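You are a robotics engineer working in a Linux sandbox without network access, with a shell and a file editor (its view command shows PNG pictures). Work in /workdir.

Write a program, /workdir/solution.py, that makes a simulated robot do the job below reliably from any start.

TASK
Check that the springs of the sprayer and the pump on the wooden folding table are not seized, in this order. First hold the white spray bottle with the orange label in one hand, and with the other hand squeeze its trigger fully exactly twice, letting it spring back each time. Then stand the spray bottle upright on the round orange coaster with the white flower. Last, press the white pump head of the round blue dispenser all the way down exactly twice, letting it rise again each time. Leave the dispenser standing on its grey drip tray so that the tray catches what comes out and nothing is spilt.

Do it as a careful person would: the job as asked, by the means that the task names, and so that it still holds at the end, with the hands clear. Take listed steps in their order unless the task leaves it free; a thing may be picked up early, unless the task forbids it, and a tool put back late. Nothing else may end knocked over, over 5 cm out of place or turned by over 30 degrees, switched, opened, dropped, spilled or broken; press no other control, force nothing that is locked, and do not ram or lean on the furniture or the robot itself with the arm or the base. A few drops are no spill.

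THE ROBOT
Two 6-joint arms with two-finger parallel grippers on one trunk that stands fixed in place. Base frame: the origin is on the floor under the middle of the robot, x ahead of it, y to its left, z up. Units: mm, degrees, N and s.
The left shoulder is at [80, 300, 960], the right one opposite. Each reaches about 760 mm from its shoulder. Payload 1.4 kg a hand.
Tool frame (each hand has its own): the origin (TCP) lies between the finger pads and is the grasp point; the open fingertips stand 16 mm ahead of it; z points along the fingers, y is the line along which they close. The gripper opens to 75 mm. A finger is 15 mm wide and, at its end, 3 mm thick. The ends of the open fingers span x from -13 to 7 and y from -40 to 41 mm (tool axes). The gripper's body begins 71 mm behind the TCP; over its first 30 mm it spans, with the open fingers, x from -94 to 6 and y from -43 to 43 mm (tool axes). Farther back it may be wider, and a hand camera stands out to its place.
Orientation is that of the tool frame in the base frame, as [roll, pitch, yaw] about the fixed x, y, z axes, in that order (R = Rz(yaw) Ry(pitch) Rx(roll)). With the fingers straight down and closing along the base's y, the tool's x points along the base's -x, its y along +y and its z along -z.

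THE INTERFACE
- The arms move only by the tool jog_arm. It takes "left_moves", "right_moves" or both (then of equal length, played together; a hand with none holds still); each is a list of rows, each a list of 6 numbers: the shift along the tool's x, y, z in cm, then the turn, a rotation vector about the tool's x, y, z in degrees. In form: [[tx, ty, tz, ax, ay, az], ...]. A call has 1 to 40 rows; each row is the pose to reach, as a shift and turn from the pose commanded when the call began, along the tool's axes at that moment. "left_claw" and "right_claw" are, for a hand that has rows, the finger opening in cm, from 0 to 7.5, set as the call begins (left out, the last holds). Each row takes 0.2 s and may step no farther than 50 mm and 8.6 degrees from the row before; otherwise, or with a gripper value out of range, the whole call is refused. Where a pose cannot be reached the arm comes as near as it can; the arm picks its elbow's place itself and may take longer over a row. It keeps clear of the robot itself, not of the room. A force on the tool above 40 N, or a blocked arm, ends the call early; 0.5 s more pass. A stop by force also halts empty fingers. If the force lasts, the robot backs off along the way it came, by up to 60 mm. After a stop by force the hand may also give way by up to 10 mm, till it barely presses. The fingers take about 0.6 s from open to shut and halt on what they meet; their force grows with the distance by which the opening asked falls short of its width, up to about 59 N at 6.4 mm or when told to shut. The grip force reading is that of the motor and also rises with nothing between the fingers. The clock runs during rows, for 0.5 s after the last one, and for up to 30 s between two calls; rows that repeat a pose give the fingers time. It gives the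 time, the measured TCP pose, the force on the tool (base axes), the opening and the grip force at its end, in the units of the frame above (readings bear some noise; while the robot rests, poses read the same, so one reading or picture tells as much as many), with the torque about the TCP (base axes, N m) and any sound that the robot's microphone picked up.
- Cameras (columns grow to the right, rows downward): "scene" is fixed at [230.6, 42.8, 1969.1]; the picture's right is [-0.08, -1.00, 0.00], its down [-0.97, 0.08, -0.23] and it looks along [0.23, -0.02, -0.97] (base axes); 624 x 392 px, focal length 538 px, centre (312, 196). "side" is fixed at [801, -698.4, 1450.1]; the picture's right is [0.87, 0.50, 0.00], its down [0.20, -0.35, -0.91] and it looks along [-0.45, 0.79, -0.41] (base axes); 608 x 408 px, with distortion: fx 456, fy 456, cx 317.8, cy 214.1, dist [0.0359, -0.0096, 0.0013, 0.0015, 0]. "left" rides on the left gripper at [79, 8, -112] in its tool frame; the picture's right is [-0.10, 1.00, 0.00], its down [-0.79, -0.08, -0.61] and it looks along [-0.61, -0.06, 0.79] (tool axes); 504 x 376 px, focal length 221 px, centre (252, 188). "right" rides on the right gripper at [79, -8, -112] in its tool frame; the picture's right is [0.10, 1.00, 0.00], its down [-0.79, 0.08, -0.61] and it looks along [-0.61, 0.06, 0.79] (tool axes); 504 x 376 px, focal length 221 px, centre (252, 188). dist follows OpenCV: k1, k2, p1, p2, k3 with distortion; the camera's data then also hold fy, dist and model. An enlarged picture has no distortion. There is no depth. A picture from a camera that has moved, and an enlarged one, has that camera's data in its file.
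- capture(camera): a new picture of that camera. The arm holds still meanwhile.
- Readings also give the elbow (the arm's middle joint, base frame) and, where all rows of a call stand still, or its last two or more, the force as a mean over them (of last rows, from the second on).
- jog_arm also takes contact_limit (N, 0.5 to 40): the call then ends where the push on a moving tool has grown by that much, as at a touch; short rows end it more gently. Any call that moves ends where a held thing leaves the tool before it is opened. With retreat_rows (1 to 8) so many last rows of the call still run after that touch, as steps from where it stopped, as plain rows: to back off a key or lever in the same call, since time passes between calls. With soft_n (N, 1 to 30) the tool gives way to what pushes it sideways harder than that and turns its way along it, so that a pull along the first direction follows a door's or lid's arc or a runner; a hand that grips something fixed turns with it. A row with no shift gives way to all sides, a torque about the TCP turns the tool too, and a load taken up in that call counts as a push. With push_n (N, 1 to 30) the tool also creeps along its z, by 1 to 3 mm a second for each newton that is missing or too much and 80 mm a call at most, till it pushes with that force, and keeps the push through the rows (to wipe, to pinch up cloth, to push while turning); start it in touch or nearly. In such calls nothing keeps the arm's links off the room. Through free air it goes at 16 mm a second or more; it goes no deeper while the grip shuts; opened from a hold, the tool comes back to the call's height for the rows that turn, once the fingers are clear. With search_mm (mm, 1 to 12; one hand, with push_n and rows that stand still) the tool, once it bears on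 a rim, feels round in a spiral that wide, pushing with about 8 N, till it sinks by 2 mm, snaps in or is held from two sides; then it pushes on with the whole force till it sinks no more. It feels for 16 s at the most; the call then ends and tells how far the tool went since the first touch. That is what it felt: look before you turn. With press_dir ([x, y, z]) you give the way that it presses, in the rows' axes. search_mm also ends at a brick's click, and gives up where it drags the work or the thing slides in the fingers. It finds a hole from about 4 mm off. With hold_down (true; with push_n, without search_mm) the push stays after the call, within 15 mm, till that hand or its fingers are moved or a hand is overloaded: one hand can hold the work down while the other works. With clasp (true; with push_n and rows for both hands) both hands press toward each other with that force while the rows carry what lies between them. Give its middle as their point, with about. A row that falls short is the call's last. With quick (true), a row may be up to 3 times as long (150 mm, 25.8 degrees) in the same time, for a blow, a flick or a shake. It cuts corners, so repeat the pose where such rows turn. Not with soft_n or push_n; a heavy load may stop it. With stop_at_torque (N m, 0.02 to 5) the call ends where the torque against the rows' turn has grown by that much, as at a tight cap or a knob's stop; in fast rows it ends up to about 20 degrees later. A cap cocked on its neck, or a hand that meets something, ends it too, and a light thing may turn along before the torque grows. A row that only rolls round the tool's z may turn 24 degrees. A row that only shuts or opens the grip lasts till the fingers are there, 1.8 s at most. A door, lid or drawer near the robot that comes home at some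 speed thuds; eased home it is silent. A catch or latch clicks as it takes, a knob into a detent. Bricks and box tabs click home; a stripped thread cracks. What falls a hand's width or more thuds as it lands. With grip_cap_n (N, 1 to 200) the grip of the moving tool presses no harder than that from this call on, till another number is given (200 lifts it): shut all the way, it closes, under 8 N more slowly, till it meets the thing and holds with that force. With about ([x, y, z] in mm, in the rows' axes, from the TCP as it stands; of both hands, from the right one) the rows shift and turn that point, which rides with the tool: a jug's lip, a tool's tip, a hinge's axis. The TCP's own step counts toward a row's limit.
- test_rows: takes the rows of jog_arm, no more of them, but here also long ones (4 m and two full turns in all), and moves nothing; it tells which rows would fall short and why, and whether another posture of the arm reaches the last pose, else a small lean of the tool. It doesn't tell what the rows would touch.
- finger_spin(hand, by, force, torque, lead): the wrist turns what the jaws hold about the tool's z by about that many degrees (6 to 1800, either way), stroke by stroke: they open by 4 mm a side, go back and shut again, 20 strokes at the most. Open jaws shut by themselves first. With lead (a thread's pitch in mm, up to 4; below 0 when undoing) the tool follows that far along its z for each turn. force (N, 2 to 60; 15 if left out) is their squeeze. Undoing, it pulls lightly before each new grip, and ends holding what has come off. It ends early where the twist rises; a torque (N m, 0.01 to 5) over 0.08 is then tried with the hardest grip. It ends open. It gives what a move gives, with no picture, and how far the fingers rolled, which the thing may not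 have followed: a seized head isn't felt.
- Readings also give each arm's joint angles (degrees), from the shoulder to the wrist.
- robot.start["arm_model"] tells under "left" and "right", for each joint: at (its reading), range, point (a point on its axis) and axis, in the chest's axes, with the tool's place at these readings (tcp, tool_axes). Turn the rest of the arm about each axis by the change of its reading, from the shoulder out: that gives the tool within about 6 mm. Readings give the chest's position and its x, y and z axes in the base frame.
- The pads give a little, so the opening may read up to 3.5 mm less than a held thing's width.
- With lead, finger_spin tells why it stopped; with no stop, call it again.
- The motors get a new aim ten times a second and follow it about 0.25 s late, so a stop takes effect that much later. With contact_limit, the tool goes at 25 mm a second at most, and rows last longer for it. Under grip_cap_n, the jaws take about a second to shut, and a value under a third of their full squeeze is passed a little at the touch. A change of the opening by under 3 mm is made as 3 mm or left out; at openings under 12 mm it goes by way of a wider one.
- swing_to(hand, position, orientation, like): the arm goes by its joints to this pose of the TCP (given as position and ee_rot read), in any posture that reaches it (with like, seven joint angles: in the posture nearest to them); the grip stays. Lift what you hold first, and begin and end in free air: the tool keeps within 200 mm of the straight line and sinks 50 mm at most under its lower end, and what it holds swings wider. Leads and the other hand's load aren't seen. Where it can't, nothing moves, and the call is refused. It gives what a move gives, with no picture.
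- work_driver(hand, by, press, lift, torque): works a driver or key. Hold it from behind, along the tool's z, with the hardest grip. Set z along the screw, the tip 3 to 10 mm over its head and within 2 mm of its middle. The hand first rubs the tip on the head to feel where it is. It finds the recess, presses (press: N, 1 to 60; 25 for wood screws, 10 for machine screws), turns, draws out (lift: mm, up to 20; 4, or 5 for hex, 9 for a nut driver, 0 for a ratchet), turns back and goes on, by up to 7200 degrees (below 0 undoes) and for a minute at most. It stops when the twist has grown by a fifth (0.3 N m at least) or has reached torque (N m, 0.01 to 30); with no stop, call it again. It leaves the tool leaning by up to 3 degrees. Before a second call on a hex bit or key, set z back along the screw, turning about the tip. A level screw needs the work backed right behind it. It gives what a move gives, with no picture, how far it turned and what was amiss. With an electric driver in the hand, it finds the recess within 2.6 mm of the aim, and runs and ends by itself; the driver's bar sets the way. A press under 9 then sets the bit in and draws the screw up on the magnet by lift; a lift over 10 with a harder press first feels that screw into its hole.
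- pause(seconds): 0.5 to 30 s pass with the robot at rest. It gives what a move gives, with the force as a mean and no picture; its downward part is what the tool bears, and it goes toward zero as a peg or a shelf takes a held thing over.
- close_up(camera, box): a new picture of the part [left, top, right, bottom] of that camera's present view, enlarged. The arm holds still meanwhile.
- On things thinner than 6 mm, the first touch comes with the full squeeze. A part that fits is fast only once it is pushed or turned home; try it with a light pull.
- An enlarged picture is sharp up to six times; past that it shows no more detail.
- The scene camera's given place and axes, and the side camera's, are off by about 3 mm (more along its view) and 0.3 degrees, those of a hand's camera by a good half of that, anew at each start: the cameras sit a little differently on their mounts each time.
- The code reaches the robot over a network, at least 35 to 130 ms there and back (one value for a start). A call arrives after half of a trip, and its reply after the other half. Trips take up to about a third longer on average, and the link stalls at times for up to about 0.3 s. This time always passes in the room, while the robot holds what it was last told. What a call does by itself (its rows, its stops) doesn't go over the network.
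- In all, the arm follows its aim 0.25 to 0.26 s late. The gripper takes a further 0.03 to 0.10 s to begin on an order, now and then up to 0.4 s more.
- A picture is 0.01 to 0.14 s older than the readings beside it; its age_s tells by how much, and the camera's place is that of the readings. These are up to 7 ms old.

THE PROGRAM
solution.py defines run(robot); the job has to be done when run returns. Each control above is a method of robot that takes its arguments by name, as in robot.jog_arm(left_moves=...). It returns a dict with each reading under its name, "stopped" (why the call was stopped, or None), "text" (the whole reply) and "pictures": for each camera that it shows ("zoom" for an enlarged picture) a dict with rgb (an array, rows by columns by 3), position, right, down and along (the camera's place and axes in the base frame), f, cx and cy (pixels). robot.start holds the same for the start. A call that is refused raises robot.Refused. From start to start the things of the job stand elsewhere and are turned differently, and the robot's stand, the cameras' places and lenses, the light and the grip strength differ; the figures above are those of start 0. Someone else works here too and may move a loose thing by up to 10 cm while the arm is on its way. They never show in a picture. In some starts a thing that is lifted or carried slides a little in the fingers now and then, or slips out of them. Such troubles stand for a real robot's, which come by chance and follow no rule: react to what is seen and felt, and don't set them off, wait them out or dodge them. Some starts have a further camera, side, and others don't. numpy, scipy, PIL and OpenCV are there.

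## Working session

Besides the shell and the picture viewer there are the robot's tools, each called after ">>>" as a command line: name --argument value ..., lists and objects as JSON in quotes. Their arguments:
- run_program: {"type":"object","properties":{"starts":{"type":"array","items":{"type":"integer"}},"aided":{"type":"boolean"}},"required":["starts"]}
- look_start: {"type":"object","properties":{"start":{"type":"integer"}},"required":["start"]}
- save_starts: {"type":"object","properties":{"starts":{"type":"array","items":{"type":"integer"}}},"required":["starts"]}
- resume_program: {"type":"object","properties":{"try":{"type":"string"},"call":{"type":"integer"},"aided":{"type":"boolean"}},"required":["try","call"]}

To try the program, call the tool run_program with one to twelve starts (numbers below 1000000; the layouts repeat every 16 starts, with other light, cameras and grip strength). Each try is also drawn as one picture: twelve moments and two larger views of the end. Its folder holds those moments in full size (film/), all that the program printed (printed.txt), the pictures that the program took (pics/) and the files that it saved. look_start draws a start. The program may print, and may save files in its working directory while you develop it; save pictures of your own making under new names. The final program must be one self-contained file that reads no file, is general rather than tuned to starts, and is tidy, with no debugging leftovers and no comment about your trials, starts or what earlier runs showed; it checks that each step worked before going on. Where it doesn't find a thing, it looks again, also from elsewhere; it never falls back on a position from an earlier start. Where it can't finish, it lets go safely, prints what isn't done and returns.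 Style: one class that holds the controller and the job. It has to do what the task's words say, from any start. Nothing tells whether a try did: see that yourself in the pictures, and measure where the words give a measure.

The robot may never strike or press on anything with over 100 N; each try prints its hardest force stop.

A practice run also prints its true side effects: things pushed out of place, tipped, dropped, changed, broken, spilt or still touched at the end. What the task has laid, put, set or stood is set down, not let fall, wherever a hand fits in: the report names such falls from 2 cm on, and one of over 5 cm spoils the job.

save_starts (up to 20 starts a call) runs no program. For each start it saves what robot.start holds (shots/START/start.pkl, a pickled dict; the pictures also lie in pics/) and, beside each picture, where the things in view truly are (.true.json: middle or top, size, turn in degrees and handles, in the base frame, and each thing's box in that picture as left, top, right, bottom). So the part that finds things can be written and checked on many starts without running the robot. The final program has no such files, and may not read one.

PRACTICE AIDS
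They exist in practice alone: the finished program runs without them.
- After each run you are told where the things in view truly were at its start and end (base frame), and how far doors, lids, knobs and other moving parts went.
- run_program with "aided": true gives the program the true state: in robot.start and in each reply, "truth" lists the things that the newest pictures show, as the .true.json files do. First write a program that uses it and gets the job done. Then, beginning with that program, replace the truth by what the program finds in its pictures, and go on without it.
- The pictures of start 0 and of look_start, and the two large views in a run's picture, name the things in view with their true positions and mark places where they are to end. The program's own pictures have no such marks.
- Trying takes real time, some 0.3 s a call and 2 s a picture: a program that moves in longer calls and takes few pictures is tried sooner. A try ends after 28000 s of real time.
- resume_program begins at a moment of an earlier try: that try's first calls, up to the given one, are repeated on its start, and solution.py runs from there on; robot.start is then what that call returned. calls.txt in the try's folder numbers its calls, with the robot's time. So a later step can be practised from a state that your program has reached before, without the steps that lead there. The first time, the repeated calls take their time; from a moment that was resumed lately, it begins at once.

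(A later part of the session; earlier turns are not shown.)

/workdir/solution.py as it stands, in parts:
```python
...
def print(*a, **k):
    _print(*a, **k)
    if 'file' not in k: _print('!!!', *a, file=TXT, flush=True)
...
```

>>> run_program --starts '[2001,41016,30010,30012,30014,24]' --aided true

```text
start 2001: the program ran to its end; ended at 251 s after 219 calls; force stops 0; side effects: none; picture: runs/047_start2001/film.png
truly, at the start (base frame, mm): stain spray middle [634.0, -95.0, 1015.0], turned 94.0 degrees; stain spray trigger middle [637.0, -132.0, 1105.0], turned to -0.0 degrees (shut 0.0, open 20.0); orange felt coaster with transfer middle [491.0, -368.0, 882.0], turned -165.0 degrees; detergent pump middle [620.0, 144.0, 1076.0], slid to -0.0 (shut 0.0, open 18.0); detergent dispenser middle [620.0, 167.0, 980.0], turned 0.0 degrees; odds and ends tray middle [620.0, 142.0, 895.0], turned 90.0 degrees; stain kit drawer middle [647.0, 360.0, 750.0], slid to 0.0 (shut 0.0, open 336.0); kitchen scale tare button middle [714.0, -318.0, 899.0], slid to -0.0 (shut 0.0, open 2.0); stain brush middle [720.0, 307.0, 897.0], turned -80.0 degrees; blue washcloth middle [543.0, -602.0, 883.0], its own corners [[436.0, -505.0, 883.0], [444.0, -703.0, 883.0], [643.0, -695.0, 884.0], [635.0, -498.0, 884.0]], 100% lying open; sponge middle [720.0, 437.0, 896.0]; spare pacs drawer middle [647.0, -520.0, 750.0], slid to 0.0 (shut 0.0, open 336.0); sock drawer middle [647.0, -80.0, 750.0], slid to -0.0 (shut 0.0, open 336.0); kitchen scale middle [800.0, -263.0, 889.0], turned -90.0 degrees; brass door key middle [835.0, 345.0, 881.0], turned -70.0 degrees
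truly, at the end (base frame, mm): stain spray middle [488.0, -361.0, 1020.0], turned -8.0 degrees; stain spray trigger middle [452.0, -356.0, 1110.0], turned to -0.0 degrees (shut 0.0, open 20.0); orange felt coaster with transfer middle [491.0, -368.0, 882.0], turned -165.0 degrees; detergent pump middle [620.0, 157.0, 1076.0], slid to -0.0 (shut 0.0, open 18.0); detergent dispenser middle [620.0, 179.0, 980.0], turned 0.0 degrees; blue washcloth middle [543.0, -602.0, 883.0], its own corners [[436.0, -505.0, 883.0], [444.0, -703.0, 883.0], [643.0, -695.0, 884.0], [635.0, -498.0, 884.0]], 100% lying open; odds and ends tray middle [620.0, 143.0, 895.0], turned 90.0 degrees; kitchen scale tare button middle [714.0, -318.0, 899.0], slid to -0.0 (shut 0.0, open 2.0); stain brush middle [720.0, 307.0, 897.0], turned -80.0 degrees
truly, parts that move: stain spray trigger turns from 0 (shut) to 20 (open) degrees: -0 at the start, -0 to 20 on the way, -0 at the end; detergent pump slides from 0 (shut) to 18 (open) mm: -0 at the start, -0 to 18 on the way, -0 at the end; stain kit drawer slides from 0 (shut) to 336 (open) mm: 0 at the start, 0 to 0 on the way, 0 at the end; kitchen scale tare button slides from 0 (shut) to 2 (open) mm: -0 at the start, -0 to -0 on the way, -0 at the end; spare pacs drawer slides from 0 (shut) to 336 (open) mm: 0 at the start, 0 to 0 on the way, 0 at the end; sock drawer slides from 0 (shut) to 336 (open) mm: -0 at the start, -0 to -0 on the way, -0 at the end; clothes peg leg turns from 0 (shut) to 22 (open) degrees: -0 at the start, -0 to -0 on the way, -0 at the end; clothes peg leg turns from 0 (shut) to 22 (open) degrees: -0 at the start, -0 to -0 on the way, -0 at the end
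The job is done.

start 41016: the program ran to its end; ended at 246 s after 223 calls; force stops 0; side effects: none; picture: runs/047_start41016/film.png
truly, at the start (base frame, mm): stain spray middle [638.0, 5.0, 1015.0], turned 135.0 degrees; stain spray trigger middle [663.0, -21.0, 1105.0], turned to -0.0 degrees (shut 0.0, open 20.0); orange felt coaster with transfer middle [585.0, -251.0, 882.0], turned -31.0 degrees; detergent pump middle [720.0, 217.0, 1076.0], slid to -0.0 (shut 0.0, open 18.0); blue washcloth middle [643.0, -502.0, 883.0], its own corners [[536.0, -405.0, 883.0], [544.0, -603.0, 883.0], [743.0, -595.0, 884.0], [735.0, -398.0, 884.0]], 100% lying open; odds and ends tray middle [720.0, 215.0, 895.0], turned 90.0 degrees; detergent dispenser middle [720.0, 240.0, 980.0], turned 0.0 degrees; spare pacs drawer middle [747.0, -420.0, 750.0], slid to 0.0 (shut 0.0, open 336.0); stain kit drawer middle [747.0, 460.0, 750.0], slid to 0.0 (shut 0.0, open 336.0); kitchen scale tare button middle [814.0, -245.0, 899.0], slid to -0.0 (shut 0.0, open 2.0); stain brush middle [820.0, 380.0, 897.0], turned -80.0 degrees
truly, at the end (base frame, mm): stain spray middle [584.0, -256.0, 1020.0], turned -176.0 degrees; stain spray trigger middle [621.0, -253.0, 1110.0], turned to -0.0 degrees (shut 0.0, open 20.0); orange felt coaster with transfer middle [585.0, -251.0, 882.0], turned -31.0 degrees; detergent pump middle [720.0, 228.0, 1076.0], slid to -0.0 (shut 0.0, open 18.0); detergent dispenser middle [720.0, 250.0, 980.0], turned -1.0 degrees; blue washcloth middle [643.0, -502.0, 883.0], its own corners [[536.0, -405.0, 883.0], [544.0, -603.0, 883.0], [743.0, -595.0, 884.0], [735.0, -398.0, 884.0]], 100% lying open
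truly, parts that move: stain spray trigger turns from 0 (shut) to 20 (open) degrees: -0 at the start, -0 to 20 on the way, -0 at the end; detergent pump slides from 0 (shut) to 18 (open) mm: -0 at the start, -0 to 18 on the way, -0 at the end; spare pacs drawer slides from 0 (shut) to 336 (open) mm: 0 at the start, 0 to 0 on the way, 0 at the end; stain kit drawer slides from 0 (shut) to 336 (open) mm: 0 at the start, 0 to 0 on the way, 0 at the end; kitchen scale tare button slides from 0 (shut) to 2 (open) mm: -0 at the start, -0 to -0 on the way, -0 at the end; sock drawer slides from 0 (shut) to 336 (open) mm: -0 at the start, -0 to -0 on the way, -0 at the end
The job is done.

start 30010: the program ran to its end; ended at 244 s after 220 calls; force stops 0; side effects: none; picture: runs/047_start30010/film.png
truly, at the start (base frame, mm): stain spray middle [601.0, -11.0, 1015.0], turned 103.0 degrees; stain spray trigger middle [609.0, -47.0, 1105.0], turned to -0.0 degrees (shut 0.0, open 20.0); orange felt coaster with transfer middle [503.0, -258.0, 882.0], turned -23.0 degrees; detergent pump middle [579.0, 177.0, 1076.0], slid to -0.0 (shut 0.0, open 18.0); odds and ends tray middle [579.0, 175.0, 895.0], turned 90.0 degrees; detergent dispenser middle [579.0, 200.0, 980.0], turned 0.0 degrees; kitchen scale tare button middle [673.0, -285.0, 899.0], slid to -0.0 (shut 0.0, open 2.0); stain brush middle [679.0, 340.0, 897.0], turned -80.0 degrees; stain kit drawer middle [647.0, 360.0, 750.0], slid to 0.0 (shut 0.0, open 336.0); sponge middle [679.0, 470.0, 896.0]; blue washcloth middle [543.0, -602.0, 883.0], its own corners [[436.0, -505.0, 883.0], [444.0, -703.0, 883.0], [643.0, -695.0, 884.0], [635.0, -498.0, 884.0]], 100% lying open;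 sock drawer middle [647.0, -80.0, 750.0], slid to -0.0 (shut 0.0, open 336.0); spare pacs drawer middle [647.0, -520.0, 750.0], slid to 0.0 (shut 0.0, open 336.0); kitchen scale middle [759.0, -230.0, 889.0], turned -90.0 degrees; brass door key middle [835.0, 345.0, 881.0], turned -70.0 degrees; dosing cup middle [789.0, 510.0, 910.0], turned -90.0 degrees
truly, at the end (base frame, mm): stain spray middle [507.0, -255.0, 1020.0], turned 5.0 degrees; stain spray trigger middle [470.0, -258.0, 1110.0], turned to -0.0 degrees (shut 0.0, open 20.0); orange felt coaster with transfer middle [503.0, -258.0, 882.0], turned -23.0 degrees; detergent pump middle [579.0, 187.0, 1076.0], slid to -0.0 (shut 0.0, open 18.0); detergent dispenser middle [579.0, 210.0, 980.0], turned 0.0 degrees; odds and ends tray middle [579.0, 176.0, 895.0], turned 90.0 degrees; kitchen scale tare button middle [673.0, -285.0, 899.0], slid to -0.0 (shut 0.0, open 2.0); stain brush middle [679.0, 340.0, 897.0], turned -80.0 degrees; blue washcloth middle [543.0, -602.0, 883.0], its own corners [[436.0, -505.0, 883.0], [444.0, -703.0, 883.0], [643.0, -695.0, 884.0], [635.0, -498.0, 884.0]], 100% lying open; sponge middle [679.0, 470.0, 896.0]
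truly, parts that move: stain spray trigger turns from 0 (shut) to 20 (open) degrees: -0 at the start, -0 to 20 on the way, -0 at the end; detergent pump slides from 0 (shut) to 18 (open) mm: -0 at the start, -0 to 18 on the way, -0 at the end; kitchen scale tare button slides from 0 (shut) to 2 (open) mm: -0 at the start, -0 to -0 on the way, -0 at the end; stain kit drawer slides from 0 (shut) to 336 (open) mm: 0 at the start, 0 to 0 on the way, 0 at the end; sock drawer slides from 0 (shut) to 336 (open) mm: -0 at the start, -0 to -0 on the way, -0 at the end; spare pacs drawer slides from 0 (shut) to 336 (open) mm: 0 at the start, 0 to 0 on the way, 0 at the end; clothes peg leg turns from 0 (shut) to 22 (open) degrees: -0 at the start, -0 to -0 on the way, -0 at the end; clothes peg leg turns from 0 (shut) to 22 (open) degrees: -0 at the start, -0 to -0 on the way, -0 at the end
The job is done.

start 30012: the program ran to its end; ended at 240 s after 226 calls; force stops 0; side effects: none; picture: runs/047_start30012/film.png
truly, at the start (base frame, mm): stain spray middle [588.0, -157.0, 1015.0], turned 76.0 degrees; stain spray trigger middle [580.0, -193.0, 1105.0], turned to -0.0 degrees (shut 0.0, open 20.0); orange felt coaster with transfer middle [495.0, -294.0, 882.0], turned -70.0 degrees; detergent pump middle [588.0, 127.0, 1076.0], slid to -0.0 (shut 0.0, open 18.0); detergent dispenser middle [588.0, 150.0, 980.0], turned 0.0 degrees; odds and ends tray middle [588.0, 125.0, 895.0], turned 90.0 degrees; kitchen scale tare button middle [682.0, -335.0, 899.0], slid to -0.0 (shut 0.0, open 2.0); stain kit drawer middle [647.0, 310.0, 750.0], slid to 0.0 (shut 0.0, open 336.0); stain brush middle [688.0, 290.0, 897.0], turned -80.0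 degrees; sponge middle [688.0, 420.0, 896.0]; sock drawer middle [647.0, -130.0, 750.0], slid to -0.0 (shut 0.0, open 336.0); kitchen scale middle [768.0, -280.0, 889.0], turned -90.0 degrees; blue washcloth middle [543.0, -652.0, 883.0], its own corners [[436.0, -555.0, 883.0], [444.0, -753.0, 883.0], [643.0, -745.0, 884.0], [635.0, -548.0, 884.0]], 100% lying open; spare pacs drawer middle [647.0, -570.0, 750.0], slid to 0.0 (shut 0.0, open 336.0); dosing cup middle [798.0, 460.0, 910.0], turned -90.0 degrees; brass door key middle [835.0, 295.0, 881.0], turned -70.0 degrees
truly, at the end (base frame, mm): stain spray middle [496.0, -294.0, 1020.0], turned 1.0 degrees; stain spray trigger middle [460.0, -295.0, 1110.0], turned to -0.0 degrees (shut 0.0, open 20.0); orange felt coaster with transfer middle [495.0, -294.0, 882.0], turned -70.0 degrees; detergent pump middle [587.0, 136.0, 1076.0], slid to -0.0 (shut 0.0, open 18.0); detergent dispenser middle [588.0, 158.0, 980.0], turned -2.0 degrees; odds and ends tray middle [588.0, 126.0, 895.0], turned 90.0 degrees; kitchen scale tare button middle [682.0, -335.0, 899.0], slid to -0.0 (shut 0.0, open 2.0); stain brush middle [688.0, 290.0, 897.0], turned -80.0 degrees; sponge middle [688.0, 420.0, 896.0]
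truly, parts that move: stain spray trigger turns from 0 (shut) to 20 (open) degrees: -0 at the start, -0 to 20 on the way, -0 at the end; detergent pump slides from 0 (shut) to 18 (open) mm: -0 at the start, -0 to 18 on the way, -0 at the end; kitchen scale tare button slides from 0 (shut) to 2 (open) mm: -0 at the start, -0 to -0 on the way, -0 at the end; stain kit drawer slides from 0 (shut) to 336 (open) mm: 0 at the start, 0 to 0 on the way, 0 at the end; sock drawer slides from 0 (shut) to 336 (open) mm: -0 at the start, -0 to -0 on the way, -0 at the end; spare pacs drawer slides from 0 (shut) to 336 (open) mm: 0 at the start, 0 to 0 on the way, 0 at the end; hand crank washer lid turns from 0 (shut) to 105 (open) degrees: -0 at the start, -0 to -0 on the way, -0 at the end; hand washer crank turns from 0 (shut) to 360 (open) degrees: -0.1 at the start, -0.1 to -0.1 on the way, -0.1 at the end
The job is done.

start 30014: the program ran to its end; ended at 240 s after 211 calls; force stops 0; side effects: none; picture: runs/047_start30014/film.png
truly, at the start (base frame, mm): stain spray middle [489.0, -67.0, 1015.0], turned -47.0 degrees; stain spray trigger middle [464.0, -40.0, 1105.0], turned to -0.0 degrees (shut 0.0, open 20.0); orange felt coaster with transfer middle [473.0, -247.0, 882.0], turned -152.0 degrees; detergent pump middle [576.0, 127.0, 1076.0], slid to -0.0 (shut 0.0, open 18.0); detergent dispenser middle [576.0, 150.0, 980.0], turned 0.0 degrees; odds and ends tray middle [576.0, 125.0, 895.0], turned 90.0 degrees; kitchen scale tare button middle [670.0, -335.0, 899.0], slid to -0.0 (shut 0.0, open 2.0); stain brush middle [676.0, 290.0, 897.0], turned -80.0 degrees; stain kit drawer middle [647.0, 310.0, 750.0], slid to 0.0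 (shut 0.0, open 336.0); sponge middle [676.0, 420.0, 896.0]; sock drawer middle [647.0, -130.0, 750.0], slid to -0.0 (shut 0.0, open 336.0); kitchen scale middle [756.0, -280.0, 889.0], turned -90.0 degrees; blue washcloth middle [543.0, -652.0, 883.0], its own corners [[436.0, -555.0, 883.0], [444.0, -753.0, 883.0], [643.0, -745.0, 884.0], [635.0, -548.0, 884.0]], 100% lying open; spare pacs drawer middle [647.0, -570.0, 750.0], slid to 0.0 (shut 0.0, open 336.0); dosing cup middle [786.0, 460.0, 910.0], turned -90.0 degrees; brass door key middle [835.0, 295.0, 881.0], turned -70.0 degrees
truly, at the end (base frame, mm): stain spray middle [471.0, -243.0, 1020.0], turned 8.0 degrees; stain spray trigger middle [435.0, -248.0, 1110.0], turned to -0.0 degrees (shut 0.0, open 20.0); orange felt coaster with transfer middle [473.0, -247.0, 882.0], turned -152.0 degrees; detergent pump middle [576.0, 134.0, 1076.0], slid to -0.0 (shut 0.0, open 18.0); detergent dispenser middle [577.0, 156.0, 980.0], turned -2.0 degrees; kitchen scale tare button middle [670.0, -335.0, 899.0], slid to -0.0 (shut 0.0, open 2.0); odds and ends tray middle [576.0, 126.0, 895.0], turned 90.0 degrees; stain brush middle [676.0, 290.0, 897.0], turned -80.0 degrees; sponge middle [676.0, 420.0, 896.0]; blue washcloth middle [543.0, -652.0, 883.0], its own corners [[436.0, -555.0, 883.0], [444.0, -753.0, 883.0], [643.0, -745.0, 884.0], [635.0, -548.0, 884.0]], 100% lying open
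truly, parts that move: stain spray trigger turns from 0 (shut) to 20 (open) degrees: -0 at the start, -0 to 20 on the way, -0 at the end; detergent pump slides from 0 (shut) to 18 (open) mm: -0 at the start, -0 to 18 on the way, -0 at the end; kitchen scale tare button slides from 0 (shut) to 2 (open) mm: -0 at the start, -0 to -0 on the way, -0 at the end; stain kit drawer slides from 0 (shut) to 336 (open) mm: 0 at the start, 0 to 0 on the way, 0 at the end; sock drawer slides from 0 (shut) to 336 (open) mm: -0 at the start, -0 to -0 on the way, -0 at the end; spare pacs drawer slides from 0 (shut) to 336 (open) mm: 0 at the start, 0 to 0 on the way, 0 at the end
The job is done.

start 24: the program ran to its end; ended at 248 s after 227 calls; force stops 0; side effects: none; picture: runs/047_start24/film.png
truly, at the start (base frame, mm): stain spray middle [638.0, 5.0, 1015.0], turned 135.0 degrees; stain spray trigger middle [663.0, -21.0, 1105.0], turned to -0.0 degrees (shut 0.0, open 20.0); orange felt coaster with transfer middle [585.0, -251.0, 882.0], turned -31.0 degrees; detergent pump middle [720.0, 217.0, 1076.0], slid to -0.0 (shut 0.0, open 18.0); blue washcloth middle [643.0, -502.0, 883.0], its own corners [[536.0, -405.0, 883.0], [544.0, -603.0, 883.0], [743.0, -595.0, 884.0], [735.0, -398.0, 884.0]], 100% lying open; odds and ends tray middle [720.0, 215.0, 895.0], turned 90.0 degrees; detergent dispenser middle [720.0, 240.0, 980.0], turned 0.0 degrees; spare pacs drawer middle [747.0, -420.0, 750.0], slid to 0.0 (shut 0.0, open 336.0); stain kit drawer middle [747.0, 460.0, 750.0], slid to 0.0 (shut 0.0, open 336.0); kitchen scale tare button middle [814.0, -245.0, 899.0], slid to -0.0 (shut 0.0, open 2.0); stain brush middle [820.0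, 380.0, 897.0], turned -80.0 degrees
truly, at the end (base frame, mm): stain spray middle [586.0, -253.0, 1020.0], turned -174.0 degrees; stain spray trigger middle [623.0, -249.0, 1110.0], turned to -0.0 degrees (shut 0.0, open 20.0); orange felt coaster with transfer middle [585.0, -251.0, 882.0], turned -31.0 degrees; detergent pump middle [719.0, 227.0, 1076.0], slid to -0.0 (shut 0.0, open 18.0); detergent dispenser middle [720.0, 250.0, 980.0], turned -1.0 degrees; blue washcloth middle [643.0, -502.0, 883.0], its own corners [[536.0, -405.0, 883.0], [544.0, -603.0, 883.0], [743.0, -595.0, 884.0], [735.0, -398.0, 884.0]], 100% lying open
truly, parts that move: stain spray trigger turns from 0 (shut) to 20 (open) degrees: -0 at the start, -0 to 20 on the way, -0 at the end; detergent pump slides from 0 (shut) to 18 (open) mm: -0 at the start, -0 to 18 on the way, -0 at the end; spare pacs drawer slides from 0 (shut) to 336 (open) mm: 0 at the start, 0 to 0 on the way, 0 at the end; stain kit drawer slides from 0 (shut) to 336 (open) mm: 0 at the start, 0 to 0 on the way, 0 at the end; kitchen scale tare button slides from 0 (shut) to 2 (open) mm: -0 at the start, -0 to -0 on the way, -0 at the end; sock drawer slides from 0 (shut) to 336 (open) mm: -0 at the start, -0 to -0 on the way, -0 at the end
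The job is done.
```

```bash
cd /workdir && cat mk.sh && ./mk.sh final && wc solution.py && awk 'length>120' solution.py | wc -l && grep -n "truth\|open(" solution.py; python3 -c "import ast;ast.parse(open('solution.py').read());print('ok')"
```

```text
#!/bin/sh
cd /workdir
if [ "$1" = final ]; then cat src/a_vision.py src/b_job.py > solution.py; else cat src/a_vision.py src/b_job.py src/z_dev.py > solution.py; fi
cat src/a_vision.py src/b_job.py > core.py
python -c "import core"
 1222  7201 61909 solution.py
0
ok
```

```bash
cd /workdir && sed -n 1,420p src/b_job.py
```

```text
# ---------------------------------------------------------------- the robot and the job

# Boxes (low corner, high corner) that hold an open hand, in its tool frame.
HAND = np.array([((-20, -46, -5), (7, 46, 16)), ((-52, -60, -40), (7, 60, -5)),
                 ((-94, -72, -100), (7, 72, -40)), ((-94, -46, -270), (7, 46, -100)),
                 ((0, -32, -145), (104, 32, -95))], float)
FINGERTIP = np.array([7.0, 0.0, 14.0])
STIFFNESS = np.radians([80, 80, 80, 10, 10, 10])  # N m for a degree of each joint
FRICTION = np.array([0.25, 0.75, 0.5, 0.45, 0.3, 0.3])  # degrees by which a joint usually trails
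MOST_LAG = 196.0  # an arm that is farther from its command counts as blocked
LEAST_ELBOW = 22.0  # nearer to full stretch the arm is hard to steer
EASY_JOINTS = np.array([0.0, 40.0, 90.0, -20.0, 90.0, 0.0])
NO_ERROR = np.zeros(9)  # of an arm's six joints, then of its place
HOME = {"left": (np.array([340.0, 340.0, 1120.0]), pointing(0, 20)),
        "right": (np.array([340.0, -340.0, 1120.0]), pointing(0, 20))}
LOOKOUT = {"left": (np.array([340.0, 440.0, 1090.0]), pointing(-25, 50)),
           "right": (np.array([340.0, -440.0, 1090.0]), pointing(25, 50))}
# By how much a thing may be off its guess (turns, shifts); the bottle may lean on the coaster's edge.
LEEWAY = {"bottle": [((0, 0, 8), (8, 8, 0)), ((2.5, 2.5, 8), (8, 8, 0))],
          "coaster": [((0, 0, 0), (12, 12, 0))],
          "dispenser": [((0, 0, 8), (8, 8, 0))]}
# The share of its outline that has to be met in a fixed camera and in a hand's camera.
LEAST_FIT = {"bottle": (0.55, 0.65), "coaster": (0.5, 0.45), "dispenser": (0.55, 0.5)}
OPEN = 7.5
CARRY = 24.0  # height at which the bottle travels, so that it stays upright if it slips
STEPS = 20  # steps of the job that may be begun, repeated ones included


class Job:
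    """The controller of both arms and the steps of the job."""

    def __init__(self, robot):
        self.robot = robot
        self.state = robot.start
        pictures = robot.start["pictures"]
        self.cameras = {name: developed(picture) for name, picture in pictures.items()}
        self.fixed = [name for name in ("scene", "side") if name in pictures]
        self.gains = {name: exposure(pictures[name]) if name in self.fixed else 1.0 for name in pictures}
        self.shifts = {name: np.zeros(3) for name in self.fixed}  # that make these cameras agree
        self.arms = {hand: self.arm_model(hand) for hand in HOME}
        self.joints = {hand: self.read_joints(hand) for hand in HOME}
        self.command = dict(self.joints)
        self.friction = {hand: FRICTION for hand in HOME}
        self.trail = {hand: np.zeros(6) for hand in HOME}  # what friction now takes of the command
        self.error = {hand: NO_ERROR for hand in HOME}
        self.astray = set()  # the hands whose command is known only roughly
        self.things = {}
        self.load = None  # the bottle's pose in the right hand
        self.grip = None  # the right hand's pose at the bottle as it took hold
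        self.squeezes = 0
        self.stood = False  # whether the bottle has been seen on the coaster
        self.presses = 0
        self.eased = False  # whether the spout has been brought clear of the tray's rim

    # ------------------------------------------------------------ kinematics

    def arm_model(self, hand):
        given = self.state["arm_model"][hand]
        chest = np.array(self.state["chest position"], float), np.array(self.state["chest axes"], float).T
        real = np.linalg.norm(given["axis"], axis=1) > 0.5
        tool = np.array(given["tcp"], float), Rotation.from_matrix(np.transpose(given["tool_axes"])).as_matrix()
        limits = np.array(given["range"], float)[real]
        limits[2, 0] = LEAST_ELBOW
        return dict(real=real, at=np.array(given["at"])[real], range=limits,
                    points=placed(chest, given["point"])[real], tool=chain(chest, tool),
                    axes=unit(np.array(given["axis"])[real] @ chest[1].T))

    def forward(self, hand, joints):
        """The tool's pose, and its turn and shift for a degree of each joint."""
        arm = self.arms[hand]
        link, points, axes = (np.zeros(3), np.eye(3)), [], []
        for point, axis, rotation in zip(arm["points"], arm["axes"],
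                                         turn(arm["axes"] * (joints - arm["at"])[:, None])):
            points.append(placed(link, point))
            axes.append(link[1] @ axis)
            link = chain(link, (point - rotation @ point, rotation))
        tool = chain(link, arm["tool"])
        return tool, np.c_[axes, np.radians(np.cross(axes, tool[0] - points))].T

    def inverse(self, hand, pose, joints, margin=0.5, error=NO_ERROR):
        """Joint readings for a pose, and by how much they miss it."""
        low, high = self.arms[hand]["range"].T + np.outer((margin, -margin), (1, 1, 2.5, 1, 1, 1))
        weights = np.array([3.5, 3.5, 3.5, 1, 1, 1])
        for _ in range(30):
            tool, slopes = self.forward(hand, joints + error[:6])
            miss = weights * np.r_[turn_of(pose[1] @ tool[1].T), pose[0] - error[6:] - tool[0]]
            if np.linalg.norm(miss) < 0.05:
                break
            slopes = weights[:, None] * slopes
            step = np.linalg.solve(slopes.T @ slopes + 0.01 * np.eye(6), slopes.T @ miss)
            joints = np.clip(joints + step / max(1, abs(step).max() / 20), low, high)
        return joints, np.linalg.norm(miss)

    def give(self, hand, joints, way=UP):
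        """How far the command has to lead the soft joints for a newton this way at the fingertips."""
        tool, slopes = self.forward(hand, joints)
        levers = (np.degrees(slopes[3:].T) + np.cross(slopes[:3].T, tool[1] @ FINGERTIP)) @ way
        return levers / 1000 / STIFFNESS

    def borne(self, hand):
        """The weight that the hand bears; below zero, how hard it presses down."""
        give = self.give(hand, self.joints[hand])
        return (self.command[hand] - self.joints[hand] - self.trail[hand]) @ give / (give @ give)

    def reading(self, hand):
        return (np.array(self.state[hand + "_position"], float),
                Rotation.from_euler("xyz", self.state[hand + "_ee_rot"], degrees=True).as_matrix())

    def read_joints(self, hand):
        joints = np.array(self.state[hand + "_joint angles"])[self.arms[hand]["real"]]
        return self.inverse(hand, self.reading(hand), joints, -7)[0]

    def pose(self, hand):
        """Where the hand truly is, by its readings and the errors that its camera has shown."""
        error = self.error[hand]
        return shifted(self.forward(hand, self.joints[hand] + error[:6])[0], error[6:])

    def heading(self, hand):
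        return heading_of(self.pose(hand)[1][:, 2])

    def width(self, hand):
        return self.state[hand + "_gripper_width"]

    # ------------------------------------------------------------ motion

    def jog(self, hand, commands, claw=None, **options):
        """Takes one arm's command through these joint angles; tells why it was stopped, if it was."""
        start = invert(self.forward(hand, self.command[hand])[0])
        poses = [chain(start, self.forward(hand, joints)[0]) for joints in commands]
        options[hand + "_moves"] = [np.r_[shift / 10, turn_of(rotation)].tolist() for shift, rotation in poses]
        if claw is not None:
            options[hand + "_claw"] = claw
        self.state = self.robot.jog_arm(**options)
        before, self.joints = self.joints, {side: self.read_joints(side) for side in HOME}
        self.command[hand] = commands[-1]
        if self.state["stopped"]:  # a stop sets the commands of both arms to where they are
            self.command = {**before, hand: self.joints[hand]}
            self.trail, self.astray = {side: np.zeros(6) for side in HOME}, set(HOME)
        return self.state["stopped"]

    def glide(self, hand, pose, speed, force):
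        """One straight move to a true pose, leading the joints by their friction and their load."""
        joints, start = self.joints[hand], self.pose(hand)
        before = self.borne(hand)
        after = before if force is None else force
        distance, angle = gap(start, pose)
        count = int(max(distance / speed, 6 * angle / speed, 12 * abs(after - before) / speed)) + 1
        path, gives = [joints], [self.give(hand, joints) * before]
        for part in np.arange(1, count + 1) / count:
            goal, miss = self.inverse(hand, between(start, pose, part), path[-1], error=self.error[hand])
            if miss > 20:
                raise RuntimeError(f"the {hand} hand cannot reach where it has to go")
            path.append(goal)
            gives.append(self.give(hand, path[-1]) * (before + part * (after - before)))
        way = np.sign(path[-1] - joints) * (abs(path[-1] - joints) > 0.1)
        self.trail[hand] = np.where(way, way * self.friction[hand], self.command[hand] - joints - gives[0])
        commands = np.vstack([self.command[hand], np.add(path, gives)[1:] + self.trail[hand]])
        commands[:, 2] = np.maximum(commands[:, 2], LEAST_ELBOW - 3)
        rows = []
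        for a, b in zip(commands, commands[1:]):
            distance, angle = gap(self.forward(hand, a)[0], self.forward(hand, b)[0])
            rows += list(np.linspace(a, b, int(max(distance / 46, angle / 8)) + 2)[1:])
        for first in range(0, len(rows), 40):
            if self.jog(hand, rows[first:first + 40]):
                raise RuntimeError(f"the {hand} arm was stopped: {self.state['stopped']}")
        rest = self.command[hand] - self.joints[hand] - self.give(hand, self.joints[hand]) * self.borne(hand)
        learnt = np.clip(way * rest, 0.3 * FRICTION, 2.2 * FRICTION)
        self.friction[hand] = self.friction[hand] + 0.7 * abs(way) * (learnt - self.friction[hand])
        self.trail[hand] = np.where(way, way * self.friction[hand], self.trail[hand])

    def move(self, hand, pose, within=None, speed=30.0, force=None):
        """Moves to a true pose, bearing a force if one is given, and corrects till it is within so many mm."""
        self.glide(hand, pose, speed, force)
        for _ in range(3 if within else 0):
            if gap(self.pose(hand), pose)[0] < within:
                break
            self.glide(hand, pose, speed, None)

    def creep(self, hand, start, goal):
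        """Follows a straight line in short steps, each of which makes good the error of the last."""
        count = int(gap(start, goal)[0] / 11) + 1
        for part in np.arange(1, count + 1) / count:
            self.glide(hand, between(start, goal, part), 5, None)

    def fingers(self, hand, opening, aside=np.zeros(3), **options):
        """Sets the opening while the hand goes along by a little; gives the width that the fingers reach."""
        joints = self.joints[hand]
        change = self.inverse(hand, shifted(self.forward(hand, joints)[0], aside), joints, -7)[0] - joints
        self.jog(hand, [self.command[hand] + change] * 5, opening, **options)
        return self.width(hand)

    def relax(self, hand):
        """In free air, sets the command anew to where the hand is, if its count may have gone astray."""
        if self.load is None and (hand in self.astray or abs(self.command[hand] - self.joints[hand]).max() > 2.5):
            self.astray.discard(hand)
            position, orientation, like = (self.state[hand + key] for key in ("_position", "_ee_rot", "_joint angles"))
            self.state = self.robot.swing_to(hand=hand, position=position, orientation=orientation, like=like)
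            self.command[hand], self.trail[hand] = self.joints[hand], np.zeros(6)
            self.joints = {side: self.read_joints(side) for side in HOME}

    # ------------------------------------------------------------ planning

    def hindrances(self, names):
        """Points on the things that a hand has to keep clear of."""
        points = [np.zeros((1, 3))]
        if "dispenser" in names:
            wall = lathe(*[(z, 62) for z in range(30, 140, 25)], (165, 25), (PUMP_TOP, 20))
            spout = [(x, 0, PUMP_TOP) for x in range(0, 120, 10)]
            tray = [(x, y, 30) for x in range(-65, 116, 20) for y in (-60, -30, 0, 30, 60)]
            points.append(placed(self.things["dispenser"], np.vstack([wall, spout, tray])))
        if "bottle" in names:
            points += [placed(self.things["bottle"], part) for _, part in BOTTLE["parts"]]
        return np.vstack(points)

    def room(self, hand, poses, names=("dispenser",), margin=6.0):
        """The least room that the hand has on straight ways through these poses; none if out of reach."""
        points, joints, least = self.hindrances(names), EASY_JOINTS, np.inf
        steps = [poses[0]]
        for a, b in zip(poses, poses[1:]):
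            distance, angle = gap(a, b)
            count = int(max(distance, 4 * angle) / 40) + 1
            steps += [between(a, b, (i + 1) / count) for i in range(count)]
        for pose in steps:
            local = placed(invert(pose), points)[:, None]
            least = min(least, np.linalg.norm(local - local.clip(HAND[:, 0], HAND[:, 1]), axis=-1).min())
            joints, miss = self.inverse(hand, pose, joints, margin, self.error[hand])
            if miss > 1 or least == 0:
                return 0.0
        return least

    def travel(self, hand, pose):
        """Takes an empty hand to a pose by a way that is clear."""
        start = self.pose(hand)
        high = [shifted(end, max(0, TABLE + 330 - end[0][2]) * UP) for end in (start, pose)]
        routes = [[], [HOME[hand]], high[:1], high[1:], high, [high[0], HOME[hand], high[1]]]
        rooms = [min(30, self.room(hand, [start, *stops, pose], self.things, -3)) for stops in routes]
        if max(rooms) == 0:
            raise RuntimeError(f"there is no clear way for the {hand} hand")
        for stop in (*routes[np.argmax(rooms)], pose):
            self.move(hand, stop, speed=40, force=0)
            self.relax(hand)

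    @staticmethod
    def lane(pose, heading, tilt, *stations):
        """Hand poses at (distance back along the heading, height) from a thing's foot."""
        return [(placed(pose, height * UP) - back * level(heading), pointing(heading, tilt))
                for back, height in stations]

    def can_lift(self, lane, margin, room):
        """Whether the right hand gets along a lane and up from its end."""
        return (self.room("right", lane, margin=margin) > room
                and self.room("right", [shifted(lane[-1], 25 * UP)], margin=margin) > room / 3)

    def body_lane(self, pose, margin, room, slant=0):
        """The way of the right hand to the bottle's body, from one of its narrow sides; or None.

        At a slant the fingers fit round the near end only, so the way ends short of the middle and beside it."""
        short = np.interp(abs(slant), (0, 10, 20, 48), (0, 4, 25, 41))
        aside = np.sign(slant) * np.interp(abs(slant), (11, 48), (0, 15.5))
        for tilt, height, back in ((23, 57, 4), (27, 50, 10), (19, 67, 2)):
            for side in (0, 180):
                heading = heading_of(pose[1][:, 0]) + side + slant
                stations = (165, height + 65), (95, height + 10), (max(back, short), height)
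                lane = self.lane(shifted(pose, aside * level(heading + 90)), heading, tilt, *stations)
                if abs(wrap(heading)) < 100 and self.can_lift(lane, margin, room):
                    return lane
        return None

    def knuckle(self):
        """How high the right hand's palm stands at the held bottle."""
        return placed(invert(self.load), (-94, 0, -101))[2]

    def trigger_lane(self, pose, heading, higher=0):
        """The way of the left hand to where it can pinch the trigger against the collar.

        It passes over the right hand, at a slant that keeps the rear finger off the head's tail."""
        side = np.sign(pose[1][:, 1] @ level(heading))
        slant = pose[0], pose[1] @ turn(-17 * side * UP)
        height = np.clip(self.knuckle() + 16, 200, 205) + higher
        return [chain(slant, (np.array([-14.5, -side * back, height + rise]), pointing(90 * side, 6)))
                for back, rise in ((135, 15), (85, 0), (48, 0), (9, 0))]

    def strength(self, joints):
        """How hard the left hand can press down in a posture before its arm counts as blocked."""
        force, tool = 20.0, self.forward("left", joints)[0]
        for _ in range(3):
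            force *= MOST_LAG / gap(tool, self.forward("left", joints - force * self.give("left", joints))[0])[0]
        return force

    def pump_lane(self, pose):
        """The way of the left fingertips to the pump head, in a posture that can press hard."""
        spout, choices = heading_of(pose[1][:, 0]), []
        spot = shifted(pose, -3 * level(spout))
        stations = (60, PUMP_TOP + 15), (0, PUMP_TOP + 15), (0, PUMP_TOP - 25)
        for heading in range(-70, 30, 5):
            for tilt in range(6, 31, 4) if abs(wrap(heading - spout)) < 115 else ():
                tips = self.lane(spot, heading, 25, (135, PUMP_TOP + 10)) + self.lane(spot, heading, tilt, *stations)
                hands = [shifted(tip, -tip[1] @ FINGERTIP) for tip in tips]
                if self.room("left", hands, ("bottle",), 9) > 25:
                    force = self.strength(self.inverse("left", hands[-1], EASY_JOINTS)[0])
                    choices.append((min(force, 26) - 0.02 * abs(heading + 20) - 0.02 * abs(tilt - 18), hands[:3]))
        if not choices:
            raise RuntimeError("the pump cannot be reached")
        return max(choices, key=lambda choice: choice[0])[1]

    def foot_lane(self, pose):
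        """The way of the left fingers, turned flat, to the dispenser's foot below the spout; or None."""
        for tilt in (32, 28, 24):
            axes = pointing(heading_of(pose[1][:, 0]) + 90, tilt) @ turn([0, 0, 90])
            rise = np.tan(np.radians(tilt))
            tips = (20, -150, 120), (76, -62, 48 + 62 * rise), (73, 16, 45 - 16 * rise)
            lane = [(placed(pose, tip) - axes @ FINGERTIP, axes) for tip in tips]
            if self.room("left", lane, ("bottle",), 5) > 10:
                return lane
        return None

    def places(self):
        """Free places on the table for the bottle, the nearest first."""
        bottle, coaster, dispenser = (self.things[name][0] for name in THINGS)
        places = np.array([(bottle[0] - back, bottle[1] + left, TABLE)
                           for back in range(0, 161, 20) for left in range(-160, 161, 20)])
        places = places[(places[:, 0] >= min(bottle[0], coaster[0] + 20, dispenser[0] - 85))
                        & ((places[:, 0] <= dispenser[0]) | (places[:, 1] >= bottle[1]))]
        apart = np.linalg.norm((places[:, None] - self.hindrances(("dispenser",)))[..., :2], axis=-1).min(1)
        crowding = np.maximum(0, 80 - apart) + np.maximum(0, 105 - np.linalg.norm(places - coaster, axis=1))
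        order = np.argsort(np.linalg.norm(places - bottle, axis=1) + 20 * crowding)
        return places[order[apart[order] > 65]]

    # ------------------------------------------------------------ seeing

    def picture(self, camera, points=None):
        """A new picture; with points, enlarged to show them."""
        if points is None:
            return developed(self.robot.capture(camera=camera)["pictures"][camera], self.gains[camera])
        whole = self.cameras[camera]
        pixels, depth = project(whole, points)
        size, margin = np.array(whole["rgb"].shape[1::-1]), 45 * whole["f"] / depth.mean()
        half = size * np.clip(((np.ptp(pixels, axis=0) / 2 + margin) / size).max(), 1 / 12, 0.5)
        middle = np.clip((pixels.min(0) + pixels.max(0)) / 2, half, size - half)
        box = np.rint(np.r_[middle - half, middle + half]).astype(int).tolist()
        return developed(self.robot.close_up(camera=camera, box=box)["pictures"]["zoom"], self.gains[camera])

    def grippers(self):
        return [(gripper_model(self.width(hand)), self.pose(hand)) for hand in HOME]

    def corrected(self, hand, picture, covers=()):
        """A hand camera's picture with the place where that camera truly is."""
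        change = chain(self.pose(hand), invert(self.reading(hand)))
        axes = {key: change[1] @ picture[key] for key in ("right", "down", "along")}
        return dict(picture, position=placed(change, picture["position"]),
                    covers=[*self.grippers(), *covers], **axes)

    def look(self, camera, points=None):
        """A picture from any camera; a fixed one enlarges the points."""
        if camera in HOME:
            return self.corrected(camera, self.picture(camera))
        picture = self.picture(camera, points)
        return dict(picture, position=picture["position"] + self.shifts[camera], covers=self.grippers())

    def measure(self, name, guess, camera):
        """A thing's pose from a close look, or None if it isn't near the guess."""
        picture = self.look(camera, placed(guess, np.vstack([part for _, part in THINGS[name]["parts"]])))
        picture["covers"] += [(THINGS[other], pose) for other, pose in self.things.items()
                              if other not in (name, "coaster")]
        for turns, shifts in LEEWAY[name]:
            pose, met, _ = fit(picture, THINGS[name], guess, freedom(turns, shifts), True)
            if met > LEAST_FIT[name][camera in HOME]:
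                return pose
        return None

    def locate(self, name, cameras):
        """Looks for a thing where it was last, then all over the table; None if it isn't seen."""
        grid = np.stack(np.meshgrid(np.arange(340, 810, 7.0), np.arange(-600, 450, 7.0), TABLE), -1).reshape(-1, 3)
        turns = [turn(angle * UP) for angle in range(0, 360, 360 if name == "coaster" else 15)]
        for everywhere in (False, True) if name in self.things else (True,):
            for camera in cameras:
                guesses = search(self.look(camera), THINGS[name], grid, turns) if everywhere else [self.things[name]]
                for guess in guesses[:2]:
                    pose = self.measure(name, guess, camera)
                    if pose is not None:
                        return pose
        return None

    def align_cameras(self):
        """Shifts the side camera so that it sees the bottle where the scene camera does."""
        poses = [self.locate("bottle", [camera]) for camera in self.fixed]
        if len(poses) == 2 and all(poses) and gap(*poses)[0] < 45:
            self.shifts["side"] = poses[0][0] - poses[1][0]

    def find(self, name):
        """Finds a thing while the hands are at home, if need be with the arms aside and with their cameras."""
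        pose = self.locate(name, self.fixed)
        if pose is None:
            for hand in HOME:
                self.travel(hand, LOOKOUT[hand])
                if name != "bottle":
                    with suppress(RuntimeError):
                        self.sight(hand, BOTTLE, self.things["bottle"], wide=True)
            pose = self.locate(name, self.fixed) or self.locate(name, HOME)
            for hand in HOME:
                self.travel(hand, HOME[hand])
        if pose is None:
            raise RuntimeError(f"the {name} is not to be seen")
        self.things[name] = pose

    def confirm(self, name):
        """Makes sure that a thing has not gone elsewhere."""
        pose = self.locate(name, self.fixed)
        if pose is not None and gap(self.things[name], pose)[0] > 14:
            self.things[name] = pose
            raise RuntimeError(f"the {name} has been moved")

    def sight(self, hand, shape, pose, wide=False, picture=None, covers=()):
        """Learns where the hand truly is from how its camera sees a thing at a known pose."""
        picture, before = picture or self.picture(hand), self.error[hand]
        for scale in (1.0, 0.3) if wide else (0.3,):
            sigma = scale * np.r_[np.full(6, 2.0), np.full(3, 7.0)]
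            tool, slopes = self.forward(hand, self.joints[hand] + self.error[hand][:6])
```

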